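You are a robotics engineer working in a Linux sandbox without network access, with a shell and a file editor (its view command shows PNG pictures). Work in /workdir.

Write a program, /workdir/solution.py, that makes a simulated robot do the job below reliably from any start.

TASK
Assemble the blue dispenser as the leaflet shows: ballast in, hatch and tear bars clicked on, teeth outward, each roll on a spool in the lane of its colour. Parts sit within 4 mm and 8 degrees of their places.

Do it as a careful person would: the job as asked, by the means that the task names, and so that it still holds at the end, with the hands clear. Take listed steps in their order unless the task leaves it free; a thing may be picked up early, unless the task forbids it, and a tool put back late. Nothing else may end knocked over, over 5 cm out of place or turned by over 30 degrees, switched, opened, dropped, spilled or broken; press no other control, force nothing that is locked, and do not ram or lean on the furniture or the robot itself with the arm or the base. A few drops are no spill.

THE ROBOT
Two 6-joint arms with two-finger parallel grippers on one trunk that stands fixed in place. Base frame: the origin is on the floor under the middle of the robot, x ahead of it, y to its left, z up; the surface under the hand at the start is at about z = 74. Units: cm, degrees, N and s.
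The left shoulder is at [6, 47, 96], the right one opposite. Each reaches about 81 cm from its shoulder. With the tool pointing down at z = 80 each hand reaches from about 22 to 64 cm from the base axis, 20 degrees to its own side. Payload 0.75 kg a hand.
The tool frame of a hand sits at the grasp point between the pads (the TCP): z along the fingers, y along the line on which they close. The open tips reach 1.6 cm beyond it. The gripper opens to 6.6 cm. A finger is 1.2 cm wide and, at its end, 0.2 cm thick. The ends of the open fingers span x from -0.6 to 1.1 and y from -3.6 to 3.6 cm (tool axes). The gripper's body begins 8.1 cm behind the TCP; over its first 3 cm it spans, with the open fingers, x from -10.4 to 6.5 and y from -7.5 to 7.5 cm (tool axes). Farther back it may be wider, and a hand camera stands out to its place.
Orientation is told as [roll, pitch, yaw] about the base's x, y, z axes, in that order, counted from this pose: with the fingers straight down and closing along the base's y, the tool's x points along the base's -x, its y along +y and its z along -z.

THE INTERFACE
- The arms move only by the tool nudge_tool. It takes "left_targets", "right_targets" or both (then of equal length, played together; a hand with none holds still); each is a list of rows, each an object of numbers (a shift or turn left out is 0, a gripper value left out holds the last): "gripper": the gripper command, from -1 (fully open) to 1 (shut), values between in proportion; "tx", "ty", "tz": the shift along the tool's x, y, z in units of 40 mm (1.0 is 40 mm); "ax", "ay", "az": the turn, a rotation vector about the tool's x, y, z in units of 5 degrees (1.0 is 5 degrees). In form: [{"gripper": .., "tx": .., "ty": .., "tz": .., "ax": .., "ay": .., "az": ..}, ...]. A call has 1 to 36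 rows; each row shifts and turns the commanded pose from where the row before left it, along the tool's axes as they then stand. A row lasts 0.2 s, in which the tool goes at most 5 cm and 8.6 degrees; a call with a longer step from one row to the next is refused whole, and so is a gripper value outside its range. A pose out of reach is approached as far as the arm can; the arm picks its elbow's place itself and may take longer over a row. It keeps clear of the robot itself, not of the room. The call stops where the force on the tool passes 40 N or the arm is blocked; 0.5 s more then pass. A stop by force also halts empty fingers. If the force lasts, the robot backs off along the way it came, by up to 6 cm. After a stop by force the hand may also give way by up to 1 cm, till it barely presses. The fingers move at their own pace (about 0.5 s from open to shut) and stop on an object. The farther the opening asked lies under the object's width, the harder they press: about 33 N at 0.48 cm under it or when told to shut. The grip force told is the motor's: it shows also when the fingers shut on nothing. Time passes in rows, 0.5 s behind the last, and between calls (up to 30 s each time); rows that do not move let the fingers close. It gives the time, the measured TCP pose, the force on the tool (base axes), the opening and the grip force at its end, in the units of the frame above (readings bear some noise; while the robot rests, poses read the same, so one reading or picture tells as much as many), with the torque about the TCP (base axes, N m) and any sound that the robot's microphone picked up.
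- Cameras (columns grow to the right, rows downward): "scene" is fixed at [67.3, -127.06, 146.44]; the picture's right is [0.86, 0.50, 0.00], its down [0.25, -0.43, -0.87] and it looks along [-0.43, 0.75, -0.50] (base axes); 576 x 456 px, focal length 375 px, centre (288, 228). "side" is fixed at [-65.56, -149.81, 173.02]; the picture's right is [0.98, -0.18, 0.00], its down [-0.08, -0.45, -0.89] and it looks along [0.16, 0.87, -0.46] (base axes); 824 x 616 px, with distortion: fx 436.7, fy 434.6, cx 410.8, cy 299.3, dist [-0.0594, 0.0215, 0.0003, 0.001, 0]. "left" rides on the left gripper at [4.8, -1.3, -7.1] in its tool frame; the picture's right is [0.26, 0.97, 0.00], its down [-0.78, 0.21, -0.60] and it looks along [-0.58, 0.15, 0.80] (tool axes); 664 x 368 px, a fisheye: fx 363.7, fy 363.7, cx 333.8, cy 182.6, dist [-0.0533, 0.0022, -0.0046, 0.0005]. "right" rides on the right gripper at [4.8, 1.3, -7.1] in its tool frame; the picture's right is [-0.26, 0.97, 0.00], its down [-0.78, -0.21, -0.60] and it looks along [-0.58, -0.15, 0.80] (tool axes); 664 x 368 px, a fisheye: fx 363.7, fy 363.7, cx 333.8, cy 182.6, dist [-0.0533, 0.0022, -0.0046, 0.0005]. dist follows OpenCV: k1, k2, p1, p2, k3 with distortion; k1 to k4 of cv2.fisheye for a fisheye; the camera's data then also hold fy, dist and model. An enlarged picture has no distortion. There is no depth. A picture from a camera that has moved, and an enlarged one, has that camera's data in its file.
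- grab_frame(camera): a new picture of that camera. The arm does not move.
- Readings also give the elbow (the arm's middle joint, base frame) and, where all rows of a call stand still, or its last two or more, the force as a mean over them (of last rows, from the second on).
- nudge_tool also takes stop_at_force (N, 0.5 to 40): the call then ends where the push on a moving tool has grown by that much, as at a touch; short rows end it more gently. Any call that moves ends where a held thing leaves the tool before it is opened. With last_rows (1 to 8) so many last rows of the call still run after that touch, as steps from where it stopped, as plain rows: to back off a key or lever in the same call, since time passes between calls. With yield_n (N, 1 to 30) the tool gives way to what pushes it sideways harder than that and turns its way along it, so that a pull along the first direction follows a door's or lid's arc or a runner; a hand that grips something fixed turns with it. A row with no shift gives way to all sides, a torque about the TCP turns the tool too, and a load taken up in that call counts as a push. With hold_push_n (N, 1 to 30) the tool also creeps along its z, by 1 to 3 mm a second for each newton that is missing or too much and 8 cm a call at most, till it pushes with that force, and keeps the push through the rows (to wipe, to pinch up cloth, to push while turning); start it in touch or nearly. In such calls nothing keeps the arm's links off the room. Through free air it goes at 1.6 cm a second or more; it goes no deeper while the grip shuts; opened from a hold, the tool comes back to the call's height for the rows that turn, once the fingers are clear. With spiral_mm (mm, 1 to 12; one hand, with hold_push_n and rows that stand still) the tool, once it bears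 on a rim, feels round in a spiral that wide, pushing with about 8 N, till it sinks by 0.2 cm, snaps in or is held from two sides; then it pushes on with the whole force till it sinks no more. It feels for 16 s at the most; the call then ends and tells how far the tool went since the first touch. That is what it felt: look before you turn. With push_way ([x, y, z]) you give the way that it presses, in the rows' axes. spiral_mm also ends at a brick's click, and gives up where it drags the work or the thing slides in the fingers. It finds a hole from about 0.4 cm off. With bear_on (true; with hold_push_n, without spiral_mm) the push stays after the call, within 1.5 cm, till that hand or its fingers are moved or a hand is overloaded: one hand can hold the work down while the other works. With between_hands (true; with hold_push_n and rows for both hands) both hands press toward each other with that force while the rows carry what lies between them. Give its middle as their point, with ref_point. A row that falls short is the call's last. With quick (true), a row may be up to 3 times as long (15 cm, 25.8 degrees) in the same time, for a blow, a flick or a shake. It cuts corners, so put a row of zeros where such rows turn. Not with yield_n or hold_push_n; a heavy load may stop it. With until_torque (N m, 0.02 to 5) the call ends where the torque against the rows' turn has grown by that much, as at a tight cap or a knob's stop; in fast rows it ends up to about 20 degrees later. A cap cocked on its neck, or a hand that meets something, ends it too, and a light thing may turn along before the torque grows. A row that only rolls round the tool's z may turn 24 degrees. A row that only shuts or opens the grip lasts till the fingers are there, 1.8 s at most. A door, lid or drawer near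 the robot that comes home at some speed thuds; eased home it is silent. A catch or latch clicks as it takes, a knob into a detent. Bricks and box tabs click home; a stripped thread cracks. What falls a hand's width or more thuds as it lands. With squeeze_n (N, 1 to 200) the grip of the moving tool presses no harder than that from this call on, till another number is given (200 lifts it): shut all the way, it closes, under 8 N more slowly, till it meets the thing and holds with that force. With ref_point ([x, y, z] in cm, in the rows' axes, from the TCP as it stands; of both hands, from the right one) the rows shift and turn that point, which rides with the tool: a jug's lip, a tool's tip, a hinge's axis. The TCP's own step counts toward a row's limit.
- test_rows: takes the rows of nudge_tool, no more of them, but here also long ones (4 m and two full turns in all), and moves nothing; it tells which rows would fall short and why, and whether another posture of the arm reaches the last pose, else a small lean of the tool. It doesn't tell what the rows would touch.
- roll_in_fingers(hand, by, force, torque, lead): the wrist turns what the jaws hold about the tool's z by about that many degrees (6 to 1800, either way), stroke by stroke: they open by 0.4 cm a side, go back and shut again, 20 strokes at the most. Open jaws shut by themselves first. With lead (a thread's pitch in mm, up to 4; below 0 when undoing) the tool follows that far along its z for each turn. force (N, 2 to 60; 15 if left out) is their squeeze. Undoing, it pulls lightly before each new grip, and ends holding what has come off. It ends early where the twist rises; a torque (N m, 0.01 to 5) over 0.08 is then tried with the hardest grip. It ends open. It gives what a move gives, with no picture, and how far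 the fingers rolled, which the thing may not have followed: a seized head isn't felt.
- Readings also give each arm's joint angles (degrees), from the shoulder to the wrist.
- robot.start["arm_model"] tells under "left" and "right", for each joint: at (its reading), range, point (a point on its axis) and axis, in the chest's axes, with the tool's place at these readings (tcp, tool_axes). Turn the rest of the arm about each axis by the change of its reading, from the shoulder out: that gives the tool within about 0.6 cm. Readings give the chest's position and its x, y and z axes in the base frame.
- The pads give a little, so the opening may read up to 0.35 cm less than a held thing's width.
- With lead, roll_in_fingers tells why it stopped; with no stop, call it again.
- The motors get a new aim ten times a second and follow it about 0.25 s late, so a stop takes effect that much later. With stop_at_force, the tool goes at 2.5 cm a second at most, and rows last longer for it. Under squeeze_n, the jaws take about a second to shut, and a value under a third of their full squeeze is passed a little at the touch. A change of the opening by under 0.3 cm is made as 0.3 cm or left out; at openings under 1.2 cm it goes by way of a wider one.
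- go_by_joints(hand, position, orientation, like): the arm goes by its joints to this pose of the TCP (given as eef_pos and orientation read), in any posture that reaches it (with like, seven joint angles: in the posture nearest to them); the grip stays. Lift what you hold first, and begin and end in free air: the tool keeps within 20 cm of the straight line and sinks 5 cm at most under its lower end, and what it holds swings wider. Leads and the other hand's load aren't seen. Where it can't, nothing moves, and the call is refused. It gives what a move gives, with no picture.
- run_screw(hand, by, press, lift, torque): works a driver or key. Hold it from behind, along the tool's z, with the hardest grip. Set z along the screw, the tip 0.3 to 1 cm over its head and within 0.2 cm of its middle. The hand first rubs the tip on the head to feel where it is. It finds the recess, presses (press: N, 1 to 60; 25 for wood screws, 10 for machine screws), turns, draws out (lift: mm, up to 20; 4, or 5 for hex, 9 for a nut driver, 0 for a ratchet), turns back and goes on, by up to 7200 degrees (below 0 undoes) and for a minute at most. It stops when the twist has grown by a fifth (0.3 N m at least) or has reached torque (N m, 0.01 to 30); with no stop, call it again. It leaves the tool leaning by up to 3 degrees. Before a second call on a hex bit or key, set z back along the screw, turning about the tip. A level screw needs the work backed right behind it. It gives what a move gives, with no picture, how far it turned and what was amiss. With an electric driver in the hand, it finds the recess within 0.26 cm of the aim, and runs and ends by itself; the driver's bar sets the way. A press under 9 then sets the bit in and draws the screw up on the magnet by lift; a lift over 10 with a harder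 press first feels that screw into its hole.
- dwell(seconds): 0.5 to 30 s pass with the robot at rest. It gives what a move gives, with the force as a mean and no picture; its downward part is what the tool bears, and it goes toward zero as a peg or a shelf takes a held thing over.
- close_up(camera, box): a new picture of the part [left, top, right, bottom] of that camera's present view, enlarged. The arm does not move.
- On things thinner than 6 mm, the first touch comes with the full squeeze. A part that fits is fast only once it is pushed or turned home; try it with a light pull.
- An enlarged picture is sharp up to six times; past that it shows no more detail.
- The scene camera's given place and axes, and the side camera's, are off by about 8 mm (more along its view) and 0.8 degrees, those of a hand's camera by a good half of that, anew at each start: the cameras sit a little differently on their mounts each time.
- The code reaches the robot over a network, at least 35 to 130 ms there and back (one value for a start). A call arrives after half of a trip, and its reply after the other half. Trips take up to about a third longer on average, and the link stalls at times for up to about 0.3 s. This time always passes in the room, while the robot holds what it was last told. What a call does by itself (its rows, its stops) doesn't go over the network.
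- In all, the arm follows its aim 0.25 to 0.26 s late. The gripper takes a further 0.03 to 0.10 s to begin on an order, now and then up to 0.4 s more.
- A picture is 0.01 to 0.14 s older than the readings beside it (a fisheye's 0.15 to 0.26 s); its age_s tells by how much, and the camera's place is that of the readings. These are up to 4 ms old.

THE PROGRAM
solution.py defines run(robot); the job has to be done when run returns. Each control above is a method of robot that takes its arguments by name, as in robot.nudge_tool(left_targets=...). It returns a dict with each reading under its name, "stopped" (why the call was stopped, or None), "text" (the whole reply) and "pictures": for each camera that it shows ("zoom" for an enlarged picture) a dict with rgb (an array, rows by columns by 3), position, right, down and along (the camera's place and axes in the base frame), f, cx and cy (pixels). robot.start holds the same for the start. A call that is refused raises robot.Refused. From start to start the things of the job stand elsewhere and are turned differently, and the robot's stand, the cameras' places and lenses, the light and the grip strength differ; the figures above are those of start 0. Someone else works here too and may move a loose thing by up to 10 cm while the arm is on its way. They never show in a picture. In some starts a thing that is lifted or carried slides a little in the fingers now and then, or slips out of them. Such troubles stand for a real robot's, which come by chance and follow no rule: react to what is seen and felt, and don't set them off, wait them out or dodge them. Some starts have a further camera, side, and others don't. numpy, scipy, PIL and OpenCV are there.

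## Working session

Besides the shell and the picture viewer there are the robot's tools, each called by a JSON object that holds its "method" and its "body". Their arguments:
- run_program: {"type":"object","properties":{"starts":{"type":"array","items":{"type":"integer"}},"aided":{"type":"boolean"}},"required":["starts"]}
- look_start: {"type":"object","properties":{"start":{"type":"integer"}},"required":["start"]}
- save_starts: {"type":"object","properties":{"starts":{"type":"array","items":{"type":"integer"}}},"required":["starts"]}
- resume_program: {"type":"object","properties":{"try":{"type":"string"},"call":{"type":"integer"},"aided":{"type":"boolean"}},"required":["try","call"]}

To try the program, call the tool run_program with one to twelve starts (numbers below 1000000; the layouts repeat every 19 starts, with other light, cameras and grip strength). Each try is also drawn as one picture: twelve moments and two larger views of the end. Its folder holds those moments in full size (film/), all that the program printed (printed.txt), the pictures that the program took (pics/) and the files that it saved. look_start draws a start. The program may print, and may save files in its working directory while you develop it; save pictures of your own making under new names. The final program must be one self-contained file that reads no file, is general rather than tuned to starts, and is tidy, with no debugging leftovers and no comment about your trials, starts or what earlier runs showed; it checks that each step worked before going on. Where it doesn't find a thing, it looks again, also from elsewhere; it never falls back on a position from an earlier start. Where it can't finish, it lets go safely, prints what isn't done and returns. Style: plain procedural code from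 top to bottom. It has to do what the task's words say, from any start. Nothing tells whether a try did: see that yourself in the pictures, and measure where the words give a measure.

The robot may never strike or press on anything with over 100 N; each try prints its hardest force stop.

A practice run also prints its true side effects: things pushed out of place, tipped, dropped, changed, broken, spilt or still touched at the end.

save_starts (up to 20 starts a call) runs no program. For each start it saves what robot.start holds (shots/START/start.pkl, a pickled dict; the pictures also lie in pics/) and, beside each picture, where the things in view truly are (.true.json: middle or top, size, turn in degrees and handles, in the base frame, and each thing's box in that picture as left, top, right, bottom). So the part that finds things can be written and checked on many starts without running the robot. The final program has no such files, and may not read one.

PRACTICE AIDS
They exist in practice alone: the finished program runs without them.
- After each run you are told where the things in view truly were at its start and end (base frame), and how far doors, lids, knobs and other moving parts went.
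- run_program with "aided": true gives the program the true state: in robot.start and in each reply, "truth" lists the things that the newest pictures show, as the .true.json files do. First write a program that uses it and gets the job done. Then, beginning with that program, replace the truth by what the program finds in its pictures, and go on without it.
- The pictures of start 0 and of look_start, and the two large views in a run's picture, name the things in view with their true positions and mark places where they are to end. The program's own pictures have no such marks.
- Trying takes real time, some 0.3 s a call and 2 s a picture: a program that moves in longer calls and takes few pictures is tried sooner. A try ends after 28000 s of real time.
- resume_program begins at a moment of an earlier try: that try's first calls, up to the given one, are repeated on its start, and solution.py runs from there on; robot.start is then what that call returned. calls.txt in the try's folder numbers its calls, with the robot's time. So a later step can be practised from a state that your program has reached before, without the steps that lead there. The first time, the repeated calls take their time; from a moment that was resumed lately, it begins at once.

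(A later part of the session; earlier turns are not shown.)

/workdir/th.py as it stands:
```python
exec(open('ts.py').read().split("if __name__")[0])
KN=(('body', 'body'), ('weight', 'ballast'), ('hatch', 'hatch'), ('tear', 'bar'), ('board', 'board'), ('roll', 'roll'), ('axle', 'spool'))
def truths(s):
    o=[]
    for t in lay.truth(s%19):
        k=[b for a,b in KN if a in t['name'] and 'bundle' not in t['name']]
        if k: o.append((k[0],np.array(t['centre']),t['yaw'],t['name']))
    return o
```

```bash
cd /workdir && cat src/h_handle.py
```

```text
# ---------------------------------------------------------------- taking, passing and putting down

def seize(thing, hand, hold, T, distance):
    """Comes in from that distance and shuts the fingers on a thing seen at T."""
    way = -T[:3, :3] @ hold["out"]
    slide(hand, T @ backed(hold, distance))
    settle(hand, T @ backed(hold, distance), 0.11, way=way)
    slide(hand, T @ backed(hold, 0.6))
    for _ in range(2):
        if (apply(T @ hold["G"], TIP) - apply(tool(hand), TIP)) @ way > 0.15:
            slide(hand, T @ hold["G"])
    width = grip(hand, 0, squeeze_n=200)
    if abs(width - hold["width"]) > 0.5:
        grip(hand, hold["opening"])
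        slide(hand, T @ backed(hold, distance + 2))
        if not thing.get("hand"):
            forget(thing)
        raise Trouble("the fingers missed the %s" % thing["kind"])
    thing.update(hand=hand, hold=hold, in_hand=inv(tool(hand)) @ T, width=min(width, hold["width"]), fallen=False)
    ARM[hand]["holds"], ARM[OTHER[hand]]["holds"] = thing, None


def take(thing, pick):
    """Picks a thing up, unless a last look shows it to lie otherwise than the pick assumed."""
    _, hand, hold, index = pick
    thing["T"] = expected = alike(thing["kind"], thing["T"])[index]
    park(OTHER[hand])
    travel(hand, expected @ backed(hold, 3.2), hold["opening"])
    T = see_standing(thing, close_view(hand, outline(thing)))
    if np.all(np.array(gap(expected, T)) < (0.8, 8)):
        seize(thing, hand, hold, T, 2)
        slide(hand, lifted(T @ hold["G"], 4))
        see_held(thing)


def let_go(thing, extra):
    """Opens the fingers by so much and lifts them clear; returns the hand."""
    hand = thing["hand"]
    thing["T"], thing["hand"], ARM[hand]["holds"] = where(thing), None, None
    for _ in range(3):
        if grip(hand, min(OPEN, thing["hold"]["width"] + extra)) > thing["width"] + extra / 2:
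            break
    slide(hand, lifted(tool(hand), 4))
    return hand


def put_down(thing, spot):
    hand = thing["hand"]
    park(OTHER[hand])
    travel(hand, lifted(spot @ inv(thing["in_hand"]), 3))
    see_held(thing)
    slide(hand, lifted(spot @ inv(thing["in_hand"]), 0.8))
    press(hand, 3, 10)
    if where(thing)[2, 3] > spot[2, 3] + 1.0:
        raise Trouble("something is in the way of the %s" % thing["kind"])
    press(hand, 1, 6)
    let_go(thing, 1.6)
    thing["T"] = slid(spot, thing["T"])


def pass_over(thing, T, spin, hold):
    """The other hand takes the thing over in the air, at T."""
    giver, taker, given = thing["hand"], OTHER[thing["hand"]], thing["hold"]
    park(taker)
    travel(giver, T @ inv(thing["in_hand"]))
    see_held(thing)
    travel(taker, where(thing) @ spin @ backed(hold, 5), hold["opening"])
    picture = close_view(taker, outline(thing))
    picture["screens"].append((inv(tool(giver)) @ picture["camera"], finger_planes(ARM[giver]["opening"])))
    quality, T = best_fit(refine(held_shape(thing), where(thing), picture, np.repeat((size, 4 * size), 3)) for size in (0.4, 0.7))
    if quality < SURE - 0.1:
        raise Trouble("the %s hand cannot make out the %s" % (taker, thing["kind"]))
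    away = pose(6 * where(thing)[:3, :3] @ given["out"])
    seize(thing, taker, hold, T @ spin, 3)
    grip(giver, given["opening"])
    slide(giver, away @ tool(giver))
    see_held(thing)
    park(giver)


def bring(thing, goals, extra):
    """Gets a thing into a grasp that can set it in one of the goals; returns the index of that goal."""
    for other in held():
        if other is not thing:
            set_aside(other)
    for _ in range(12):
        cost, pick, action, detail = plan(thing, goals, extra)
        hindrance = in_the_way(thing, goals, extra, cost) if cost > LAST_RESORT and not thing.get("hand") else None
        if hindrance:
            move_away(hindrance, thing)
        elif cost == np.inf:
            break
        elif not thing.get("hand"):
            take(thing, pick)
        elif action == "put down":
            put_down(thing, detail)
        elif action == "pass":
            pass_over(thing, *detail)
        else:
            return detail
    if thing.get("hand"):
        set_aside(thing)
    raise Trouble("the %s could not be brought to its place" % thing["kind"])


def move_away(thing, other):
    """Puts a thing down on a free part of the table, well away from where it is and from another."""
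    spots, tight = free_spots(thing)
    usable = (tight < np.inf) & (norm((spots - other["T"])[..., :2, 3], axis=-1) > 20) \
        & (norm((spots - where(thing))[..., :2, 3], axis=-1) > 10)
    costs = 5 * tight + norm(spots[..., :2, 3] - (42, where(thing)[1, 3]), axis=-1)
    spots = spots[usable][np.argsort(costs[usable])[:200]]
    put_down(thing, spots[bring(thing, spots, 1.6)])


def in_the_way(thing, goals, extra, cost):
    """A loose part without which a thing could be brought to its goals at much less cost, or None."""
    everything = STATE["things"]
    for other in sorted(standing(thing), key=lambda other: gap(other["T"], thing["T"])[0]):
        if other["kind"] in PINCHES and "seat" not in other:
            STATE["things"] = standing(other)
            eased = plan(thing, goals, extra)[0]
            STATE["things"] = everything
            if eased < cost - 50:
                return other
    return None


def set_aside(thing):
    """Lowers a held thing on to a free part of the table, however it lies in the fingers, and lets go."""
    hand, lean = thing["hand"], thing["in_hand"][:3, :3].T if thing["in_hand"][2, 2] < -0.6 else DOWN
    room = ndimage.distance_transform_edt(STATE["tabletop"] & (heights(0) <= TABLE))[::2, ::2] * CELL
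    places = np.c_[PLAN[::2, ::2][room > 2], np.full(np.sum(room > 2), TABLE + 2)]
    turns = np.array([pose(axes=turn("z", yaw) @ lean) for yaw in range(0, 360, 30)])
    poses = pose(places)[:, None] @ turns @ pose(-thing["in_hand"][:3, 3])
    costs = effort(hand, poses, 12) - 3 * room[room > 2].clip(0, 10)[:, None]
    park(OTHER[hand])
    travel(hand, lifted(poses[np.unravel_index(costs.argmin(), costs.shape)], 12))
    for force, rows in ((3, 30), (3, 20), (1, 6)):
        press(hand, force, rows)
    let_go(thing, 2.0)
    forget(thing)


# ---------------------------------------------------------------- setting a held thing into its seat

WIGGLES = (0.35, 0.55)


def miss(thing, seat):
    """How far a thing is beside and above a seat, and how far it is turned from it."""
    T = where(thing)
    angle = np.degrees(np.arccos(min(1, abs(T[:3, 2] @ seat[:3, 2])))) if thing["kind"] in ROUND else gap(T, seat)[1]
    return norm((T - seat)[:2, 3]), (T - seat)[2, 3], angle


def see_seat(hand, thing, base, seat):
    """One picture of a thing and the base that it goes on; returns it and the seat's pose in the room."""
    picture = close_view(hand, np.vstack([outline(thing), (base["T"] @ seat)[:3, 3] + box(-4, 4, -4, 4, -1, 1)]))
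    if thing.get("hand"):
        see_held(thing, picture)
    return picture, see_standing(base, picture) @ seat


def hover(thing, place, height):
    hand, P = thing["hand"], place @ inv(thing["in_hand"])
    slide(hand, lifted(P, height + 0.5))
    slide(hand, lifted(P, height))
    settle(hand, lifted(P, height), point=thing["in_hand"][:3, 3])


def surround(base, seat):
    """Points along the edges of a base round a seat, in the room."""
    edges = MODELS[base["kind"]]["points"]
    edges = edges[(norm(edges[:, :2] - seat[:2, 3], axis=1) < (6 if base["kind"] == "body" else 3.55)) & (edges[:, 2] > 1)]
    return np.vstack([apply(base["T"], edges[::1 + len(edges) // 50]) + shift for shift in circle(0.8, 0, 4)])


def shares_in_view(thing, poses, points):
    """For each pose of the tool, the share of these points that its camera would see past the held thing."""
    arm = ARM[thing["hand"]]
    lens = dict(arm["lens"], screens=[(arm["mount"], finger_planes(thing["width"])),
                                      (inv(thing["in_hand"]) @ arm["mount"], MODELS[thing["kind"]]["planes"])])
    return in_sight(lens, apply(inv(poses @ arm["mount"]), points).reshape(-1, 3)).reshape(len(poses), -1).mean(1)


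def peek(thing, base, seat, height):
    """Looks past a held thing at a seat that it is going to hide, and comes over it; returns its pose in the room."""
    hand, points = thing["hand"], surround(base, seat)
    offers = np.array([(*shift, lean) for radius in range(0, 13, 2) for up in (0, 2, 5) for lean in (0, 20, -20, 40, -40)
                       for shift in circle(radius, up, min(12, 1 + 3 * radius))])
    over = lifted(base["T"] @ seat @ inv(thing["in_hand"]), height + 2)
    poses = np.array([pose(offer[:3]) @ over @ pose(axes=turn("y", offer[3])) for offer in offers])
    own, ground = hand_points(thing["width"], thing), heights(1.5)
    costs = norm(offers / (50, 50, 50, 120), axis=1) + strain(hand, poses) / 200 + [headroom(apply(T, own), ground) < 1 for T in poses]
    park(OTHER[hand])
    travel(hand, poses[np.argmax(shares_in_view(thing, poses, points).clip(0, 0.85) - costs)])
    place = see_standing(base, close_view(hand, np.vstack([points, (base["T"] @ seat)[:3, 3] + box(-5, 5, -5, 5, -2, 1)]))) @ seat
    travel(hand, lifted(place @ inv(thing["in_hand"]), height + 2))
    see_held(thing)
    return place


def line_up(thing, base, seat, height):
    """Holds a thing that high over its seat on a base, as seen from the hand; returns the seat's pose in the room."""
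    hand, over = thing["hand"], lifted(base["T"] @ seat @ inv(thing["in_hand"]), height)
    if shares_in_view(thing, np.array([over, lifted(over, 2)]), surround(base, seat)).min() < 0.06:
        place = peek(thing, base, seat, height)
        hover(thing, place, height)
        return place
    park(OTHER[hand])
    travel(hand, lifted(over, 2))
    place = see_seat(hand, thing, base, seat)[1]
    for attempt in range(4):
        hover(thing, place, height)
        place = see_seat(hand, thing, base, seat)[1]
        beside, above, angle = miss(thing, place)
        if abs(above - height) < 0.4 and max(beside / 0.05, angle / 0.8) < 1.5 + attempt / 2:
            break
    return place


def dip(thing, place, height, wiggles=WIGGLES):
    """Goes on straight down until a thing is that high over its place, wiggling it where it is caught on a rim."""
    slide(thing["hand"], lifted(tool(thing["hand"]), height - miss(thing, place)[1]), step=0.25)
    for radius in wiggles:
        if miss(thing, place)[1] > height + 0.35:
            wiggle(thing["hand"], radius)
    return miss(thing, place)[1]


def sink(thing, place, mouth, depth, forces, wiggles=WIGGLES):
    """Lowers a thing into a mouth that high over its place, then with growing force until it is no more than
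    depth above the place; tells whether it is."""
    for force in forces:
        dip(thing, place, min(mouth, miss(thing, place)[1] - 0.6), wiggles)
        press(thing["hand"], force, 8 + int(3 * max(0, miss(thing, place)[1])))
        if miss(thing, place)[1] < depth:
            press(thing["hand"], 1, 8)
            return True
    return False


def snap_in(hand):
    """Presses harder and harder on what is under the fingers until it is heard to snap in."""
    press(hand, 4, 6)
    for force in (20, 27, 32):
        if not STATE["snapped"]:
            bear_down(hand, force)
    bear_down(hand, 6)


def click(thing, place):
    """Sets a held thing on its place, aiming against the hand's drift if it lands beside it, and presses it on;
    tells whether it got there."""
    STATE["snapped"], aim = False, place
    for _ in range(3):
        dip(thing, aim, -0.05, WIGGLES[:1])
        if max(miss(thing, place)[:2]) < 0.44:
            snap_in(thing["hand"])
            if not STATE["snapped"]:
                see_held(thing)
            return STATE["snapped"] or np.all(np.abs(miss(thing, place)) < (0.35, 0.38, 12))
        aim = pose((place - where(thing))[:3, 3].clip(-0.25, 0.25) * (0.5, 0.5, 0)) @ aim
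        hover(thing, aim, 0.9)
    return False


def poke(point):
    """Brings the shut fingertips of one hand down on a point; returns the hand."""
    options = options_for(pokes(), pose([point + (0, 0, 0.3)]), standing())
    if not options:
        raise Trouble("no finger reaches a thing that has to be pushed")
    _, hand, hold, _ = options[0]
    park(OTHER[hand])
    travel(hand, pose(point) @ backed(hold, 2.5), 0)
    slide(hand, pose(point) @ backed(hold, 1))
    settle(hand, pose(point) @ backed(hold, 1), 0.15)
    slide(hand, pose(point) @ hold["G"], step=0.25)
    return hand


def confirm(hand, thing, base, seat, within):
    """Looks whether a thing that was let go sits in its seat."""
    picture, place = see_seat(hand, thing, base, seat)
    picture = among_others(picture, thing)
    quality, thing["T"] = best_fit(refine(thing["kind"], T, picture, UNSETTLED) for T in (place, thing["T"]))
    beside, above, angle = miss(thing, place)
    if quality < SURE - 0.1:
        forget(thing)
    if quality < SURE - 0.1 or np.hypot(beside, above) > within or angle > 5:
        thing["fallen"] = True
        raise Trouble("the %s does not sit right" % thing["kind"])
```

```bash
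cd /workdir && cat src/i_job.py; time python3 off2.py 1 17 2>&1 | tail -40
```

```text
# ---------------------------------------------------------------- the job

WELL, LID = pose((0, -5.36, 1.05)), pose((0, -5.36, 3.34))
POSTS = [pose((x, -9.525, 6.99)) for x in LANES]
AXLES = [pose((x, 3.77, 6.92), turn("y", 90)) for x in LANES]


def loose(*kinds):
    things = [thing for thing in known(*kinds) if "seat" not in thing]
    if not things:
        raise Trouble("no %s is in sight" % kinds[0])
    return sorted(things, key=lambda thing: -1 if thing.get("hand") else thing["T"][0, 3])


def empty(seat):
    return all(gap(seat, thing["seat"])[0] > 0.1 for thing in STATE["things"] if "seat" in thing)


def press_home(thing):
    """Presses with the fingertips on a part that lies on its seat but has not snapped in; returns the hand."""
    hand = poke(apply(thing["T"], (0, 0, BULK[thing["kind"]][0][3])))
    snap_in(hand)
    slide(hand, lifted(tool(hand), 4))
    grip(hand, OPEN)
    if not STATE["snapped"]:
        thing["fallen"] = True
        raise Trouble("the %s does not snap in" % thing["kind"])
    return hand


def install(thing, seats, height, extra, go_in, lift=0.0):
    """Brings a part over one of its seats in the body, sets it in by go_in, lets go and checks it."""
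    body = known("body")[0]
    for _ in range(3):
        seat = seats[bring(thing, lifted(body["T"] @ seats, lift), extra)]
        if go_in(thing, line_up(thing, body, seat, height)):
            confirm(let_go(thing, extra), thing, body, seat, 0.4)
            if go_in is click and not STATE["snapped"]:
                confirm(press_home(thing), thing, body, seat, 0.4)
            thing.update(seat=seat, T=body["T"] @ seat)
            return
        slide(thing["hand"], lifted(tool(thing["hand"]), height + 2 - miss(thing, body["T"] @ seat)[1]))
        see_held(thing)
    raise Trouble("the %s does not go in" % thing["kind"])


def enter_well(ballast, place):
    return sink(ballast, place, 2.0, 0.35, (4, 6, 9))


def fit_ballast(seat):
    install(loose("ballast")[0], alike("ballast", seat), 3.4, 0.38, enter_well, 1.25)


def fit_hatch(seat):
    install(loose("hatch")[0], alike("hatch", seat), 0.9, 1.0, click)


def fit_bar(_):
    install(loose("bar")[0], np.array([post for post in POSTS if empty(post)]), 1.0, 1.0, click)


def room_for_roll(T, *without):
    """How far a roll that is lowered to T keeps from everything but the board and these things."""
    points = T[:3, 3] + np.vstack([circle(radius, z) for radius in (3.6, 4.5, 5.4) for z in (-1, 0.5, 2.5, 4.5)])
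    return min(distances(other, points).min() for other in standing(*without) if other["kind"] != "board")


def ready_spools(roll):
    return [spool for spool in known("spool") if in_hole(spool) and room_for_roll(spool["T"], spool, roll) > 0.2]


def stand_spool(spool):
    """Moves a spool into a hole of the board, where a roll can be slipped over it, or aside if none is free."""
    board = loose("board")[0]
    rooms = [room_for_roll(hole, spool) for hole in holes()]
    free = [hole for hole, room in zip(holes(), rooms) if room > max(0.2, max(rooms) / 2)]
    if not free:
        return move_away(spool, board)
    seats = inv(board["T"]) @ np.vstack([alike("spool", hole) for hole in free])
    for radius in (0.2, 0.35):
        seat = seats[bring(spool, board["T"] @ seats, 1.4)]
        place = peek(spool, board, seat, 1.3)
        for spot in pose([(0, 0, 0)] + circle(radius, 0, 6)) @ place:
            hover(spool, spot, 1.2)
            if sink(spool, spot, 0.7, 0.35, (3,)):
                hand = let_go(spool, 1.4)
                spool["T"] = board["T"] @ seat
                see_standing(spool, close_view(hand, outline(spool)))
                return
    raise Trouble("the spool does not go into the board")


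def push_home(roll, spool, picture):
    """Looks whether a roll has slid all the way down its spool, and pushes on its high side until it has;
    the two then count as one reel."""
    for _ in range(4):
        fits = [refine("roll", lifted(spool["T"], height), picture, UNSETTLED) for height in (0, 0.7, 1.4, 2.1, 2.8)]
        quality, T = best_fit(fits + [refine("roll", lifted(spool["T"], 1.8), picture, TUMBLED)])
        if quality < SURE:
            break
        roll.update(T=T, fallen=True)
        rim, flush = apply(T, circle(4.25, 1.5)), see_standing(spool, picture)[2, 3] + 1.5
        if rim[:, 2].max() < flush + 0.35:
            forget(spool)
            roll.update(kind="reel", T=spool["T"], fallen=False)
            return
        if rim[:, 2].max() > flush + 2.3:
            break
        hand = poke(rim[rim[:, 2].argmax()])
        for height in (0.3, 4.5):
            slide(hand, lifted(tool(hand), flush + height - apply(tool(hand), hand_points(0))[:, 2].min()), step=0.3)
        grip(hand, OPEN)
        picture = look_at(roll["T"][:3, 3])
    raise Trouble("the roll does not slide down its spool")


def over_spool(roll, place):
    """Lowers a roll, held gently so that it is round, until the inner finger nears the spool; tells whether it went on straight."""
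    hand, pinch = roll["hand"], pose(roll["hold"]["point"])
    grip(hand, 0, squeeze_n=10)
    hover(roll, place, 3.6)
    depth = 2.0 - apply(inv(roll["in_hand"]), hand_points(roll["width"]))[:, 2].min()
    if dip(roll, place, 2.35) > 3.3 or dip(roll, place, depth) > 2.4:
        return False
    picture = among_others(close_view(hand, outline(roll)), roll)
    guesses = [where(roll) @ pinch @ pose(axes=turn("x", angle)) @ inv(pinch) for angle in (0, -6, -12)]
    return tipped(best_fit(refine("roll", T, picture, UNSETTLED, T @ pinch) for T in guesses)[1]) < 6


def slip_on(roll):
    """Puts a roll on a spool that stands in the board."""
    spools, seats = ready_spools(roll), alike("roll", np.eye(4))
    if not spools:
        move_away(roll, loose("board")[0])
        raise Trouble("no spool stands ready in the board")
    for _ in range(3):
        index = bring(roll, np.vstack([lifted(spool["T"] @ seats, 2.2) for spool in spools]), 1.6)
        spool = spools[index // len(seats)]
        place = peek(roll, spool, seats[index % len(seats)], 3.5)
        if over_spool(roll, place):
            return push_home(roll, spool, close_view(let_go(roll, 1.2), outline(roll)))
        grip(roll["hand"], 0, squeeze_n=200)
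        slide(roll["hand"], lifted(tool(roll["hand"]), 5.5 - miss(roll, place)[1]))
        see_held(roll)
    raise Trouble("the roll does not go over the spool")


def enter_lane(reel, place):
    """The roll goes between the walls first, trying to either side if it lands on one;
    then the spool, which is square in the fingers, finds its notches."""
    for aside in (0, 0.25, -0.25, 0.5, -0.5):
        spot = place @ pose((0, 0, aside))
        if aside:
            hover(reel, spot, 8.0)
        if sink(reel, spot, 6.8, 5.3, (2, 3), ()):
            if miss(reel, spot)[1] > 2.2:
                reel["in_hand"] = squared(reel)
                hover(reel, spot, 3.0)
            return miss(reel, spot)[1] < 0.4 or sink(reel, spot, 2.2, 0.7, (4, 4, 5, 6))
    return False


def fit_roll(seat):
    lane = LANES.index(seat[0, 3])
    roll = min(loose("roll", "reel"), key=lambda thing: norm(thing["colour"] - STATE["lane colours"][lane]))
    if norm(roll["colour"] - STATE["lane colours"], axis=1).argmin() != lane:
        raise Trouble("no roll of this lane's colour is in sight")
    for spool in sorted(known("spool"), key=lambda spool: (not spool.get("hand"), gap(where(spool), where(roll))[0])):
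        apart = np.inf if roll.get("hand") else norm((where(spool) - roll["T"])[:2, 3])
        if roll["kind"] == "reel":
            break
        if in_hole(spool) and apart < 0.6 and tipped(roll["T"]) < 7:
            push_home(roll, spool, look_at(roll["T"][:3, 3]))
        elif (apart < 8 and not in_hole(spool)) or not ready_spools(roll):
            stand_spool(spool)
    if roll["kind"] == "roll":
        slip_on(roll)
    install(roll, either_way_up(seat), 8.2, 1.0, enter_lane)


STEPS = [("the ballast", fit_ballast, WELL), ("the hatch", fit_hatch, LID)] + [("a tear bar", fit_bar, post) for post in POSTS] \
    + [("the roll of lane %d" % (lane + 1), fit_roll, axle) for lane, axle in enumerate(AXLES)]


def steps_left():
    return [step for step in STEPS if empty(step[2])]


def recover():
    """Puts down what is held, but for a reel that would come apart, and looks at the whole table again."""
    for thing in held():
        if thing["kind"] != "reel":
            set_aside(thing)
    take_stock(take_survey(whole_table()))


def attempt(step, seat):
    """Does a step, looking at everything again after each mishap."""
    for tries in range(6):
        try:
            if tries:
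                recover()
            return step(seat)
        except Trouble as trouble:
            print("Looking again, as %s." % trouble)
    raise Trouble("a step failed again and again")


def run(robot):
    wake_up(robot)
    try:
        STATE["things"].append(find_body())
        learn_arms(known("body")[0])
        take_stock(take_survey(whole_table()))
        while steps_left():
            attempt(*steps_left()[0][1:])
    except (Trouble, robot.Refused) as trouble:
        print("Stopped, as %s. Not done: %s." % (trouble, ", ".join(step[0] for step in steps_left())))
    for hand in HANDS:
        try:
            if ARM[hand]["holds"]:
                set_aside(ARM[hand]["holds"])
            park(hand)
        except (Trouble, robot.Refused) as trouble:
            print("The %s hand could not be taken away, as %s." % (hand, trouble))
1 77s W r14/12(1) =14/0 | H r14/12(1) =14/0 | B r0/34(0) =0/0 | B r0/34(0) >[30,-7] l14/34(1) =14/0 | B r14/34(1) >[30,-7] l14/34(1) =14/0 | 
    R r0/15(0) >[32,-13] l26/15(1) =26/0 | L l26/19(1) pass[32,-2,89 top16 s1,0] pass[39,4,87 top32 s0,0] =40/0 | S l0/16(0) =0/0 | 
    R l36/15(3) =36/0 | L r36/19(3) pass[30,-2,86 top11 s1,0] =52/1 | S l0/16(0) =0/0 | 
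    R l0/15(0) =0/0 | L l0/19(0) pass[39,-4,91 top10 s1,0] =40/0
17 38s W r36/50(5) >[60,-27] r14/12(1) =14/0 | H  NONE inf | B r0/34(0) =0/0 | B r26/34(1) =26/0 | B r36/34(2) =36/4 | 
    R r26/15(1) =26/1 | L l0/19(0) pass[37,-3,92 top12 s1,0] =0/0 | 
    R l0/15(0) =0/0 | L l0/19(0) pass[39,0,91 top16 s2,0] =10/0 | 
    R l0/15(0) =0/0 | L l0/19(0) pass[39,-3,95 top22 s1,0] =30/0
real	1m56.042s
user	1m55.692s
sys	0m0.470s
```

{"method": "run_program", "body": {"starts": [39,45,72,93,60,62,63,65,68,73,58,64], "aided": true}}

```text
start 39: the program ran to its end; ended at 1418 s after 657 calls; force stops 1, the hardest at 56 N; side effects: none; picture: runs/033_start39/film.png
truly, at the start (base frame, cm): blue dispenser body middle [52.6, -4.6, 78.6], turned -119.0 degrees; axle spool middle [32.7, 3.2, 76.2], turned -172.0 degrees; cream stay tape roll middle [49.4, -38.4, 75.5], turned -5.0 degrees; axle spool middle [55.6, 23.0, 76.2], turned 55.0 degrees; purple stay tape roll middle [71.2, 22.4, 75.5], turned 4.0 degrees; axle spool middle [59.0, 11.5, 76.7], turned 80.0 degrees; red stay tape roll middle [37.2, 28.4, 75.5], turned 44.0 degrees; iron ballast weight middle [53.0, -23.8, 75.0], turned 34.0 degrees; steel tear bar middle [27.2, -10.5, 74.5], turned 9.0 degrees; steel tear bar middle [60.3, -34.3, 74.5], turned -85.0 degrees; steel tear bar middle [41.0, -20.8, 74.5], turned -143.0 degrees; black ballast hatch middle [31.0, -38.7, 74.9], turned -51.0 degrees; spool board middle [49.1, 13.2, 74.6], turned -100.0 degrees
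truly, at the end (base frame, cm): blue dispenser body middle [52.0, -5.2, 78.6], turned -116.0 degrees; axle spool middle [53.0, -11.8, 81.2], turned 155.0 degrees; cream stay tape roll middle [57.8, -2.0, 81.1], turned -26.0 degrees; axle spool middle [55.4, -7.0, 81.2], turned -26.0 degrees; purple stay tape roll middle [55.3, -7.0, 81.0], turned 154.0 degrees; axle spool middle [57.8, -2.0, 81.2], turned -26.0 degrees; red stay tape roll middle [52.9, -11.9, 81.1], turned 156.0 degrees; iron ballast weight middle [47.3, -2.8, 76.4], turned 64.0 degrees; steel tear bar middle [40.8, -6.0, 81.8], turned -116.0 degrees; steel tear bar middle [45.7, 4.1, 81.8], turned -116.0 degrees; steel tear bar middle [43.3, -1.0, 81.8], turned -115.0 degrees; black ballast hatch middle [47.2, -2.9, 78.5], turned -116.0 degrees; long partition middle [27.2, -62.5, 76.8], turned -100.0 degrees; long partition middle [31.7, -63.2, 76.8], turned -100.0 degrees; short partition middle [36.1, -64.0, 76.8], turned -100.0 degrees; slotted partition stand middle [36.1, -64.0, 75.0], turned -100.0 degrees
Looking again, as the reel does not sit right.
seated 8 calls 657 real 2982

start 45: the program ran to its end; ended at 1882 s after 753 calls; force stops 0; side effects: none; picture: runs/033_start45/film.png
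truly, at the start (base frame, cm): blue dispenser body middle [53.1, 4.9, 78.6], turned -88.0 degrees; axle spool middle [34.7, -3.5, 76.2], turned -179.0 degrees; cream stay tape roll middle [62.8, -37.0, 75.5], turned -34.0 degrees; axle spool middle [41.9, 20.3, 76.7], turned 98.0 degrees; purple stay tape roll middle [56.8, 33.8, 75.5], turned -177.0 degrees; axle spool middle [51.8, 21.6, 76.7], turned 98.0 degrees; red stay tape roll middle [37.7, 34.3, 75.5], turned -28.0 degrees; iron ballast weight middle [44.5, -20.4, 75.0], turned 99.0 degrees; steel tear bar middle [53.9, -10.8, 74.5], turned 103.0 degrees; steel tear bar middle [48.0, -8.8, 74.5], turned -142.0 degrees; steel tear bar middle [31.6, -15.2, 74.5], turned 72.0 degrees; black ballast hatch middle [55.9, -18.4, 74.9], turned -149.0 degrees; spool board middle [41.9, 20.3, 74.6], turned -82.0 degrees
truly, at the end (base frame, cm): blue dispenser body middle [53.2, 4.9, 78.6], turned -88.0 degrees; axle spool middle [57.1, -0.6, 81.2], turned 1.0 degrees; cream stay tape roll middle [56.8, 10.6, 81.1], turned -179.0 degrees; axle spool middle [56.9, 5.2, 81.2], turned 2.0 degrees; purple stay tape roll middle [56.9, 5.2, 81.0], turned -178.0 degrees; axle spool middle [56.8, 10.6, 81.2], turned 2.0 degrees; red stay tape roll middle [57.1, -0.6, 81.1], turned -179.0 degrees; iron ballast weight middle [47.8, 4.7, 76.4], turned 92.0 degrees; steel tear bar middle [43.5, 4.6, 81.8], turned -88.0 degrees; steel tear bar middle [43.3, 10.2, 81.8], turned -89.0 degrees; steel tear bar middle [43.6, -1.0, 81.8], turned -88.0 degrees; black ballast hatch middle [47.8, 4.7, 78.5], turned -88.0 degrees; long partition middle [40.3, -58.7, 76.8], turned -88.0 degrees; long partition middle [44.8, -58.5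, 76.8], turned -88.0 degrees; short partition middle [49.3, -58.4, 76.8], turned -88.0 degrees; spool board middle [41.7, 20.3, 74.6], turned -81.0 degrees
Looking again, as the body is not where it was.
Looking again, as the reel is not where it was.
seated 8 calls 753 real 3726

start 72: the program ran to its end; ended at 947 s after 447 calls; force stops 0; side effects: none; picture: runs/033_start72/film.png
truly, at the start (base frame, cm): blue dispenser body middle [42.1, -10.0, 78.6], turned 176.0 degrees; axle spool middle [52.0, 20.3, 76.2], turned 5.0 degrees; cream stay tape roll middle [65.8, -39.2, 75.5], turned 20.0 degrees; axle spool middle [49.2, 6.3, 76.7], turned 89.0 degrees; purple stay tape roll middle [67.3, 23.3, 75.5], turned 44.0 degrees; axle spool middle [59.2, 6.0, 76.7], turned 89.0 degrees; red stay tape roll middle [37.9, 21.9, 75.5], turned 18.0 degrees; iron ballast weight middle [48.5, -53.4, 75.0], turned 86.0 degrees; steel tear bar middle [52.4, -30.5, 74.5], turned -133.0 degrees; steel tear bar middle [35.1, -25.6, 74.5], turned 142.0 degrees; steel tear bar middle [43.5, -44.4, 74.5], turned 175.0 degrees; black ballast hatch middle [58.8, -11.3, 74.9], turned -25.0 degrees; spool board middle [49.2, 6.3, 74.6], turned -91.0 degrees
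truly, at the end (base frame, cm): blue dispenser body middle [42.1, -9.9, 78.6], turned 175.0 degrees; axle spool middle [36.2, -13.3, 81.2], turned -95.0 degrees; cream stay tape roll middle [47.6, -14.1, 81.1], turned -95.0 degrees; axle spool middle [47.6, -14.1, 81.2], turned 85.0 degrees; purple stay tape roll middle [41.9, -13.6, 81.0], turned 87.0 degrees; axle spool middle [41.9, -13.6, 81.2], turned -95.0 degrees; red stay tape roll middle [36.2, -13.2, 81.0], turned -94.0 degrees; iron ballast weight middle [42.5, -4.7, 76.4], turned -5.0 degrees; steel tear bar middle [48.5, -0.7, 81.8], turned 175.0 degrees; steel tear bar middle [37.3, 0.2, 81.8], turned 175.0 degrees; steel tear bar middle [42.9, -0.2, 81.8], turned 175.0 degrees; black ballast hatch middle [42.6, -4.6, 78.5], turned -4.0 degrees; long partition middle [38.8, -71.8, 76.8], turned -91.0 degrees; long partition middle [43.3, -71.9, 76.8], turned -91.0 degrees; short partition middle [47.8, -72.0, 76.8], turned -91.0 degrees; slotted partition stand middle [47.8, -72.0, 75.0], turned -91.0 degrees
seated 8 calls 447 real 2010

start 93: the program ran to its end; ended at 1428 s after 641 calls; force stops 0; side effects: none; picture: runs/033_start93/film.png
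truly, at the start (base frame, cm): blue dispenser body middle [44.4, -8.2, 78.6], turned 67.0 degrees; axle spool middle [34.3, 14.1, 76.7], turned 90.0 degrees; cream stay tape roll middle [34.6, -39.5, 75.5], turned 87.0 degrees; axle spool middle [44.3, 14.2, 76.7], turned 90.0 degrees; purple stay tape roll middle [60.9, 27.6, 75.5], turned 112.0 degrees; axle spool middle [54.3, 14.2, 76.7], turned 90.0 degrees; red stay tape roll middle [42.4, 29.7, 75.5], turned -128.0 degrees; iron ballast weight middle [69.4, -28.9, 75.0], turned -36.0 degrees; steel tear bar middle [39.1, -25.7, 74.5], turned 39.0 degrees; steel tear bar middle [52.3, -33.4, 74.5], turned 162.0 degrees; steel tear bar middle [44.2, -39.8, 74.5], turned -169.0 degrees; black ballast hatch middle [63.8, 7.0, 74.9], turned -115.0 degrees; spool board middle [44.3, 14.2, 74.6], turned -90.0 degrees
truly, at the end (base frame, cm): blue dispenser body middle [44.3, -8.2, 78.6], turned 66.0 degrees; axle spool middle [41.0, -6.6, 81.2], turned 156.0 degrees; cream stay tape roll middle [38.7, -11.6, 81.0], turned 156.0 degrees; axle spool middle [38.7, -11.6, 81.2], turned -24.0 degrees; purple stay tape roll middle [41.0, -6.6, 81.1], turned -23.0 degrees; axle spool middle [43.1, -1.7, 81.2], turned -24.0 degrees; red stay tape roll middle [43.1, -1.7, 81.0], turned -24.0 degrees; iron ballast weight middle [49.3, -10.3, 76.4], turned -114.0 degrees; steel tear bar middle [51.0, -17.2, 81.8], turned 66.0 degrees; steel tear bar middle [55.5, -7.0, 81.8], turned 67.0 degrees; steel tear bar middle [53.3, -12.1, 81.8], turned 67.0 degrees; black ballast hatch middle [49.2, -10.4, 78.5], turned 67.0 degrees; long partition middle [38.0, -63.9, 76.8], turned -92.0 degrees; long partition middle [42.5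, -64.1, 76.8], turned -92.0 degrees; short partition middle [47.0, -64.3, 76.8], turned -92.0 degrees; slotted partition stand middle [47.0, -64.3, 75.0], turned -92.0 degrees
Looking again, as the spool is not where it was.
seated 8 calls 641 real 2863

start 60: the program ran to its end; ended at 1146 s after 530 calls; force stops 0; side effects: none; picture: runs/033_start60/film.png
truly, at the start (base frame, cm): blue dispenser body middle [47.0, -9.1, 78.6], turned -78.0 degrees; axle spool middle [36.9, 5.8, 76.7], turned 101.0 degrees; cream stay tape roll middle [51.2, -31.1, 75.5], turned -36.0 degrees; axle spool middle [46.8, 7.7, 76.7], turned 101.0 degrees; purple stay tape roll middle [55.9, 21.9, 75.5], turned 83.0 degrees; axle spool middle [56.6, 9.5, 76.7], turned 101.0 degrees; red stay tape roll middle [31.2, 18.3, 75.5], turned 97.0 degrees; iron ballast weight middle [31.6, -11.7, 75.0], turned 83.0 degrees; steel tear bar middle [40.0, -34.3, 74.5], turned -16.0 degrees; steel tear bar middle [62.9, -24.5, 74.5], turned 172.0 degrees; steel tear bar middle [33.9, -28.5, 74.5], turned -79.0 degrees; black ballast hatch middle [61.1, -49.5, 74.9], turned 165.0 degrees; spool board middle [46.8, 7.7, 74.6], turned -79.0 degrees
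truly, at the end (base frame, cm): blue dispenser body middle [47.0, -9.1, 78.6], turned -78.0 degrees; axle spool middle [49.4, -2.6, 81.2], turned -168.0 degrees; cream stay tape roll middle [49.4, -2.7, 81.1], turned -168.0 degrees; axle spool middle [50.6, -8.1, 81.2], turned -168.0 degrees; purple stay tape roll middle [50.6, -8.2, 81.1], turned -168.0 degrees; axle spool middle [51.9, -13.9, 81.2], turned 12.0 degrees; red stay tape roll middle [51.9, -13.7, 81.1], turned -169.0 degrees; iron ballast weight middle [41.8, -10.2, 76.4], turned 101.0 degrees; steel tear bar middle [37.5, -11.1, 81.8], turned -78.0 degrees; steel tear bar middle [36.3, -5.6, 81.8], turned -78.0 degrees; steel tear bar middle [38.6, -16.6, 81.8], turned -78.0 degrees; black ballast hatch middle [41.8, -10.2, 78.5], turned -78.0 degrees; long partition middle [48.8, -70.7, 76.8], turned -81.0 degrees; long partition middle [53.3, -70.0, 76.8], turned -81.0 degrees
Looking again, as the roll is not where it was.
Looking again, as the roll slipped out of the fingers.
seated 8 calls 530 real 2420

start 62: the program ran to its end; ended at 1374 s after 605 calls; force stops 0; side effects: none; picture: runs/033_start62/film.png
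truly, at the start (base frame, cm): blue dispenser body middle [52.4, -20.2, 78.6], turned 104.0 degrees; axle spool middle [36.9, -4.2, 76.7], turned 95.0 degrees; cream stay tape roll middle [70.8, -42.8, 75.5], turned -68.0 degrees; axle spool middle [46.9, -3.3, 76.7], turned 95.0 degrees; purple stay tape roll middle [55.6, 11.2, 75.5], turned 8.0 degrees; axle spool middle [56.9, -2.5, 76.7], turned 95.0 degrees; red stay tape roll middle [33.4, 7.8, 75.5], turned 179.0 degrees; iron ballast weight middle [68.1, -60.6, 75.0], turned -19.0 degrees; steel tear bar middle [60.3, -40.7, 74.5], turned -45.0 degrees; steel tear bar middle [68.6, -31.1, 74.5], turned -69.0 degrees; steel tear bar middle [54.6, -36.4, 74.5], turned -172.0 degrees; black ballast hatch middle [51.7, -55.1, 74.9], turned -10.0 degrees; spool board middle [46.9, -3.3, 74.6], turned -85.0 degrees
truly, at the end (base frame, cm): blue dispenser body middle [52.2, -20.0, 78.6], turned 103.0 degrees; axle spool middle [48.6, -21.0, 81.2], turned 14.0 degrees; cream stay tape roll middle [49.9, -26.3, 81.1], turned 13.0 degrees; axle spool middle [49.9, -26.3, 81.2], turned -167.0 degrees; purple stay tape roll middle [48.5, -20.7, 81.0], turned -167.0 degrees; axle spool middle [47.3, -15.5, 81.2], turned -168.0 degrees; red stay tape roll middle [47.2, -15.4, 81.1], turned -167.0 degrees; iron ballast weight middle [57.3, -18.9, 76.4], turned 103.0 degrees; steel tear bar middle [61.7, -17.8, 81.8], turned 104.0 degrees; steel tear bar middle [60.4, -12.3, 81.8], turned 104.0 degrees; steel tear bar middle [62.9, -23.2, 81.8], turned 104.0 degrees; black ballast hatch middle [57.4, -18.8, 78.5], turned -77.0 degrees
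Looking again, as the roll is not where it was.
seated 8 calls 605 real 3042

start 63: the program ran to its end; ended at 1009 s after 490 calls; force stops 0; side effects: none; picture: runs/033_start63/film.png
truly, at the start (base frame, cm): blue dispenser body middle [56.8, -13.8, 78.6], turned -66.0 degrees; axle spool middle [38.1, 5.2, 76.7], turned 98.0 degrees; cream stay tape roll middle [73.5, -39.4, 75.5], turned 164.0 degrees; axle spool middle [48.0, 6.6, 76.7], turned 98.0 degrees; purple stay tape roll middle [46.0, 19.0, 75.5], turned 11.0 degrees; axle spool middle [58.4, 24.5, 76.2], turned -21.0 degrees; red stay tape roll middle [32.4, 17.1, 75.5], turned -157.0 degrees; iron ballast weight middle [40.9, -29.7, 75.0], turned 47.0 degrees; steel tear bar middle [52.6, -40.9, 74.5], turned -131.0 degrees; steel tear bar middle [39.8, -12.9, 74.5], turned 47.0 degrees; steel tear bar middle [56.7, -49.4, 74.5], turned 131.0 degrees; black ballast hatch middle [59.2, -29.8, 74.9], turned 4.0 degrees; spool board middle [48.0, 6.6, 74.6], turned -82.0 degrees
truly, at the end (base frame, cm): blue dispenser body middle [56.6, -13.9, 78.6], turned -65.0 degrees; axle spool middle [57.7, -7.1, 81.2], turned -155.0 degrees; cream stay tape roll middle [57.7, -7.1, 81.0], turned 25.0 degrees; axle spool middle [59.9, -12.2, 81.2], turned -155.0 degrees; purple stay tape roll middle [59.9, -12.2, 81.1], turned -155.0 degrees; axle spool middle [62.4, -17.4, 81.2], turned 25.0 degrees; red stay tape roll middle [62.4, -17.4, 81.1], turned 25.0 degrees; iron ballast weight middle [51.7, -16.2, 76.4], turned -66.0 degrees; steel tear bar middle [45.5, -12.8, 81.8], turned -65.0 degrees; steel tear bar middle [50.1, -23.0, 81.8], turned -66.0 degrees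; steel tear bar middle [47.8, -17.9, 81.8], turned -65.0 degrees; black ballast hatch middle [51.8, -16.1, 78.5], turned -65.0 degrees
seated 8 calls 490 real 2159

start 65: the program ran to its end; ended at 1010 s after 465 calls; force stops 0; side effects: none; picture: runs/033_start65/film.png
truly, at the start (base frame, cm): blue dispenser body middle [38.7, -7.8, 78.6], turned -100.0 degrees; axle spool middle [35.1, 11.9, 76.7], turned 73.0 degrees; cream stay tape roll middle [50.8, -47.5, 75.5], turned -94.0 degrees; axle spool middle [44.7, 9.0, 76.7], turned 73.0 degrees; purple stay tape roll middle [70.2, 19.6, 75.5], turned 145.0 degrees; axle spool middle [54.2, 6.0, 76.7], turned 73.0 degrees; red stay tape roll middle [43.1, 23.8, 75.5], turned 127.0 degrees; iron ballast weight middle [50.1, -31.1, 75.0], turned 23.0 degrees; steel tear bar middle [52.6, -16.1, 74.5], turned 93.0 degrees; steel tear bar middle [39.7, -41.7, 74.5], turned 85.0 degrees; steel tear bar middle [36.3, -25.0, 74.5], turned -138.0 degrees; black ballast hatch middle [32.7, -37.3, 74.9], turned -98.0 degrees; spool board middle [44.7, 9.0, 74.6], turned -107.0 degrees; dispenser leaflet middle [70.8, -14.4, 87.3], turned -101.0 degrees
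truly, at the end (base frame, cm): blue dispenser body middle [38.6, -7.8, 78.6], turned -99.0 degrees; axle spool middle [43.3, -2.7, 81.2], turned 171.0 degrees; cream stay tape roll middle [43.3, -2.8, 81.0], turned 171.0 degrees; axle spool middle [41.3, -14.1, 81.2], turned 171.0 degrees; purple stay tape roll middle [42.3, -8.3, 81.0], turned 171.0 degrees; axle spool middle [42.3, -8.3, 81.2], turned 171.0 degrees; red stay tape roll middle [41.4, -14.1, 81.1], turned 160.0 degrees; iron ballast weight middle [33.3, -6.9, 76.4], turned 81.0 degrees; steel tear bar middle [29.0, -6.2, 81.8], turned -99.0 degrees; steel tear bar middle [29.9, -0.7, 81.8], turned -99.0 degrees; steel tear bar middle [28.1, -11.8, 81.8], turned -99.0 degrees; black ballast hatch middle [33.3, -6.9, 78.5], turned -99.0 degrees; long partition middle [23.9, -65.0, 76.8], turned -101.0 degrees; long partition middle [28.3, -65.9, 76.8], turned -101.0 degrees; short partition middle [32.8, -66.8, 76.8], turned -101.0 degrees; short partition middle [37.2, -67.7, 76.8], turned -101.0 degrees
Looking again, as the ballast is not where it was.
seated 8 calls 465 real 2203

start 68: the program ran to its end; ended at 1253 s after 615 calls; force stops 3, the hardest at 42 N; side effects: none; picture: runs/033_start68/film.png
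truly, at the start (base frame, cm): blue dispenser body middle [42.4, -6.0, 78.6], turned 87.0 degrees; axle spool middle [38.5, 10.7, 76.7], turned 86.0 degrees; cream stay tape roll middle [66.2, -42.6, 75.5], turned -10.0 degrees; axle spool middle [48.5, 10.0, 76.7], turned 86.0 degrees; purple stay tape roll middle [55.0, 23.5, 75.5], turned 113.0 degrees; axle spool middle [61.9, -9.0, 76.2], turned -109.0 degrees; red stay tape roll middle [37.7, 27.7, 75.5], turned -72.0 degrees; iron ballast weight middle [39.6, -30.0, 75.0], turned -14.0 degrees; steel tear bar middle [34.9, -37.5, 74.5], turned 139.0 degrees; steel tear bar middle [34.6, -23.8, 74.5], turned -50.0 degrees; steel tear bar middle [50.0, -26.0, 74.5], turned 40.0 degrees; black ballast hatch middle [60.8, -21.5, 74.9], turned -29.0 degrees; spool board middle [48.5, 10.0, 74.6], turned -94.0 degrees
truly, at the end (base frame, cm): blue dispenser body middle [41.5, -6.6, 78.6], turned 84.0 degrees; axle spool middle [37.1, -11.9, 81.2], turned 174.0 degrees; cream stay tape roll middle [37.1, -11.9, 81.0], turned 174.0 degrees; axle spool middle [37.8, -6.4, 81.2], turned 174.0 degrees; purple stay tape roll middle [37.8, -6.4, 81.0], turned 174.0 degrees; axle spool middle [38.3, -0.8, 81.2], turned 174.0 degrees; red stay tape roll middle [38.4, -0.8, 81.0], turned 174.0 degrees; iron ballast weight middle [46.9, -7.1, 76.4], turned -97.0 degrees; steel tear bar middle [51.2, -7.6, 81.8], turned 85.0 degrees; steel tear bar middle [50.6, -13.2, 81.8], turned 84.0 degrees; steel tear bar middle [51.8, -2.1, 81.8], turned 85.0 degrees; black ballast hatch middle [46.9, -7.2, 78.5], turned 84.0 degrees; long partition middle [36.5, -67.4, 76.8], turned -92.0 degrees; long partition middle [41.0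, -67.6, 76.8], turned -92.0 degrees; short partition middle [45.5, -67.8, 76.8], turned -92.0 degrees; slotted partition stand middle [45.5, -67.8, 75.0], turned -92.0 degrees
Looking again, as the bar does not sit right.
seated 8 calls 615 real 2693

start 73: the program ran to its end; ended at 860 s after 392 calls; force stops 0; side effects: none; picture: runs/033_start73/film.png
truly, at the start (base frame, cm): blue dispenser body middle [42.3, -4.4, 78.6], turned -103.0 degrees; axle spool middle [37.9, 13.4, 76.7], turned 76.0 degrees; cream stay tape roll middle [61.4, -29.6, 75.5], turned -78.0 degrees; axle spool middle [47.6, 11.1, 76.7], turned 76.0 degrees; purple stay tape roll middle [64.5, 23.2, 75.5], turned -81.0 degrees; axle spool middle [57.3, 8.7, 76.7], turned 76.0 degrees; red stay tape roll middle [38.8, 28.1, 75.5], turned 159.0 degrees; iron ballast weight middle [31.0, -23.2, 75.0], turned 75.0 degrees; steel tear bar middle [35.6, -35.4, 74.5], turned -147.0 degrees; steel tear bar middle [41.9, -29.5, 74.5], turned -166.0 degrees; steel tear bar middle [28.3, -38.8, 74.5], turned -173.0 degrees; black ballast hatch middle [46.9, -22.3, 74.9], turned -33.0 degrees; spool board middle [47.6, 11.1, 74.6], turned -104.0 degrees
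truly, at the end (base frame, cm): blue dispenser body middle [42.3, -4.4, 78.6], turned -103.0 degrees; axle spool middle [47.1, 0.1, 81.2], turned 168.0 degrees; cream stay tape roll middle [47.1, 0.1, 81.0], turned 168.0 degrees; axle spool middle [46.0, -5.2, 81.2], turned 167.0 degrees; purple stay tape roll middle [46.0, -5.2, 81.1], turned 167.0 degrees; axle spool middle [44.7, -10.6, 81.2], turned 167.0 degrees; red stay tape roll middle [44.8, -10.6, 81.1], turned -13.0 degrees; iron ballast weight middle [37.1, -3.2, 76.4], turned 77.0 degrees; steel tear bar middle [31.6, -7.8, 81.8], turned -102.0 degrees; steel tear bar middle [34.0, 3.1, 81.8], turned -103.0 degrees; steel tear bar middle [32.8, -2.3, 81.8], turned -102.0 degrees; black ballast hatch middle [37.0, -3.3, 78.5], turned 77.0 degrees; long partition middle [27.6, -64.0, 76.8], turned -100.0 degrees; long partition middle [32.0, -64.8, 76.8], turned -100.0 degrees; short partition middle [36.4, -65.6, 76.8], turned -100.0 degrees; slotted partition stand middle [36.4, -65.6, 75.0], turned -100.0 degrees
seated 8 calls 392 real 1831

start 58: the program ran to its end; ended at 1186 s after 547 calls; force stops 0; side effects: none; picture: runs/033_start58/film.png
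truly, at the start (base frame, cm): blue dispenser body middle [52.6, -4.6, 78.6], turned -119.0 degrees; axle spool middle [32.7, 3.2, 76.2], turned -172.0 degrees; cream stay tape roll middle [49.4, -38.3, 75.5], turned -5.0 degrees; axle spool middle [55.6, 23.0, 76.2], turned 55.0 degrees; purple stay tape roll middle [71.2, 22.4, 75.5], turned 5.0 degrees; axle spool middle [59.0, 11.5, 76.7], turned 80.0 degrees; red stay tape roll middle [37.2, 28.4, 75.5], turned 44.0 degrees; iron ballast weight middle [53.0, -23.8, 75.0], turned 34.0 degrees; steel tear bar middle [27.2, -10.5, 74.5], turned 9.0 degrees; steel tear bar middle [60.4, -34.3, 74.5], turned -85.0 degrees; steel tear bar middle [41.0, -20.8, 74.5], turned -143.0 degrees; black ballast hatch middle [31.0, -38.6, 74.9], turned -51.0 degrees; spool board middle [49.1, 13.2, 74.6], turned -100.0 degrees
truly, at the end (base frame, cm): blue dispenser body middle [52.5, -4.7, 78.6], turned -118.0 degrees; axle spool middle [53.1, -11.5, 81.2], turned 153.0 degrees; cream stay tape roll middle [58.5, -1.3, 81.0], turned 152.0 degrees; axle spool middle [55.7, -6.5, 81.2], turned 152.0 degrees; purple stay tape roll middle [55.7, -6.5, 81.0], turned 151.0 degrees; axle spool middle [58.5, -1.4, 81.2], turned 152.0 degrees; red stay tape roll middle [53.1, -11.6, 81.0], turned -27.0 degrees; iron ballast weight middle [47.8, -2.1, 76.4], turned 62.0 degrees; steel tear bar middle [41.3, -5.1, 81.8], turned -118.0 degrees; steel tear bar middle [46.5, 4.8, 81.8], turned -119.0 degrees; steel tear bar middle [43.9, -0.1, 81.8], turned -118.0 degrees; black ballast hatch middle [47.8, -2.2, 78.5], turned -118.0 degrees; long partition middle [27.2, -62.5, 76.8], turned -100.0 degrees; long partition middle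 [31.7, -63.2, 76.8], turned -100.0 degrees; short partition middle [36.1, -64.0, 76.8], turned -100.0 degrees; slotted partition stand middle [36.1, -64.0, 75.0], turned -100.0 degrees
Looking again, as the ballast slipped out of the fingers.
seated 8 calls 547 real 2564

start 64: the program ran to its end; ended at 1196 s after 526 calls; force stops 0; side effects: none; picture: runs/033_start64/film.png
truly, at the start (base frame, cm): blue dispenser body middle [53.1, 4.9, 78.6], turned -88.0 degrees; axle spool middle [34.7, -3.5, 76.2], turned -179.0 degrees; cream stay tape roll middle [62.8, -37.0, 75.5], turned -34.0 degrees; axle spool middle [41.9, 20.3, 76.7], turned 98.0 degrees; purple stay tape roll middle [56.8, 33.8, 75.5], turned -177.0 degrees; axle spool middle [51.8, 21.6, 76.7], turned 98.0 degrees; red stay tape roll middle [37.7, 34.3, 75.5], turned -28.0 degrees; iron ballast weight middle [44.5, -20.4, 75.0], turned 99.0 degrees; steel tear bar middle [53.9, -10.8, 74.5], turned 103.0 degrees; steel tear bar middle [48.0, -8.8, 74.5], turned -142.0 degrees; steel tear bar middle [31.6, -15.2, 74.5], turned 72.0 degrees; black ballast hatch middle [55.9, -18.4, 74.9], turned -149.0 degrees; spool board middle [41.9, 20.3, 74.6], turned -82.0 degrees
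truly, at the end (base frame, cm): blue dispenser body middle [53.2, 4.9, 78.6], turned -88.0 degrees; axle spool middle [57.1, -0.6, 81.2], turned 2.0 degrees; cream stay tape roll middle [56.7, 10.7, 81.0], turned -179.0 degrees; axle spool middle [56.7, 10.7, 81.2], turned -179.0 degrees; purple stay tape roll middle [57.0, 5.1, 81.1], turned -178.0 degrees; axle spool middle [57.0, 5.1, 81.2], turned 2.0 degrees; red stay tape roll middle [57.2, -0.6, 81.1], turned -178.0 degrees; iron ballast weight middle [47.8, 4.8, 76.4], turned 92.0 degrees; steel tear bar middle [43.5, 4.6, 81.8], turned -88.0 degrees; steel tear bar middle [43.3, 10.2, 81.8], turned -88.0 degrees; steel tear bar middle [43.6, -1.0, 81.8], turned -88.0 degrees; black ballast hatch middle [47.8, 4.7, 78.5], turned -88.0 degrees; long partition middle [40.3, -58.7, 76.8], turned -88.0 degrees; long partition middle [44.8, -58.5, 76.8], turned -88.0 degrees; spool board middle [41.5, 20.5, 74.6], turned -82.0 degrees; short partition middle [49.3, -58.4, 76.8], turned -88.0 degrees
seated 8 calls 526 real 2550
```

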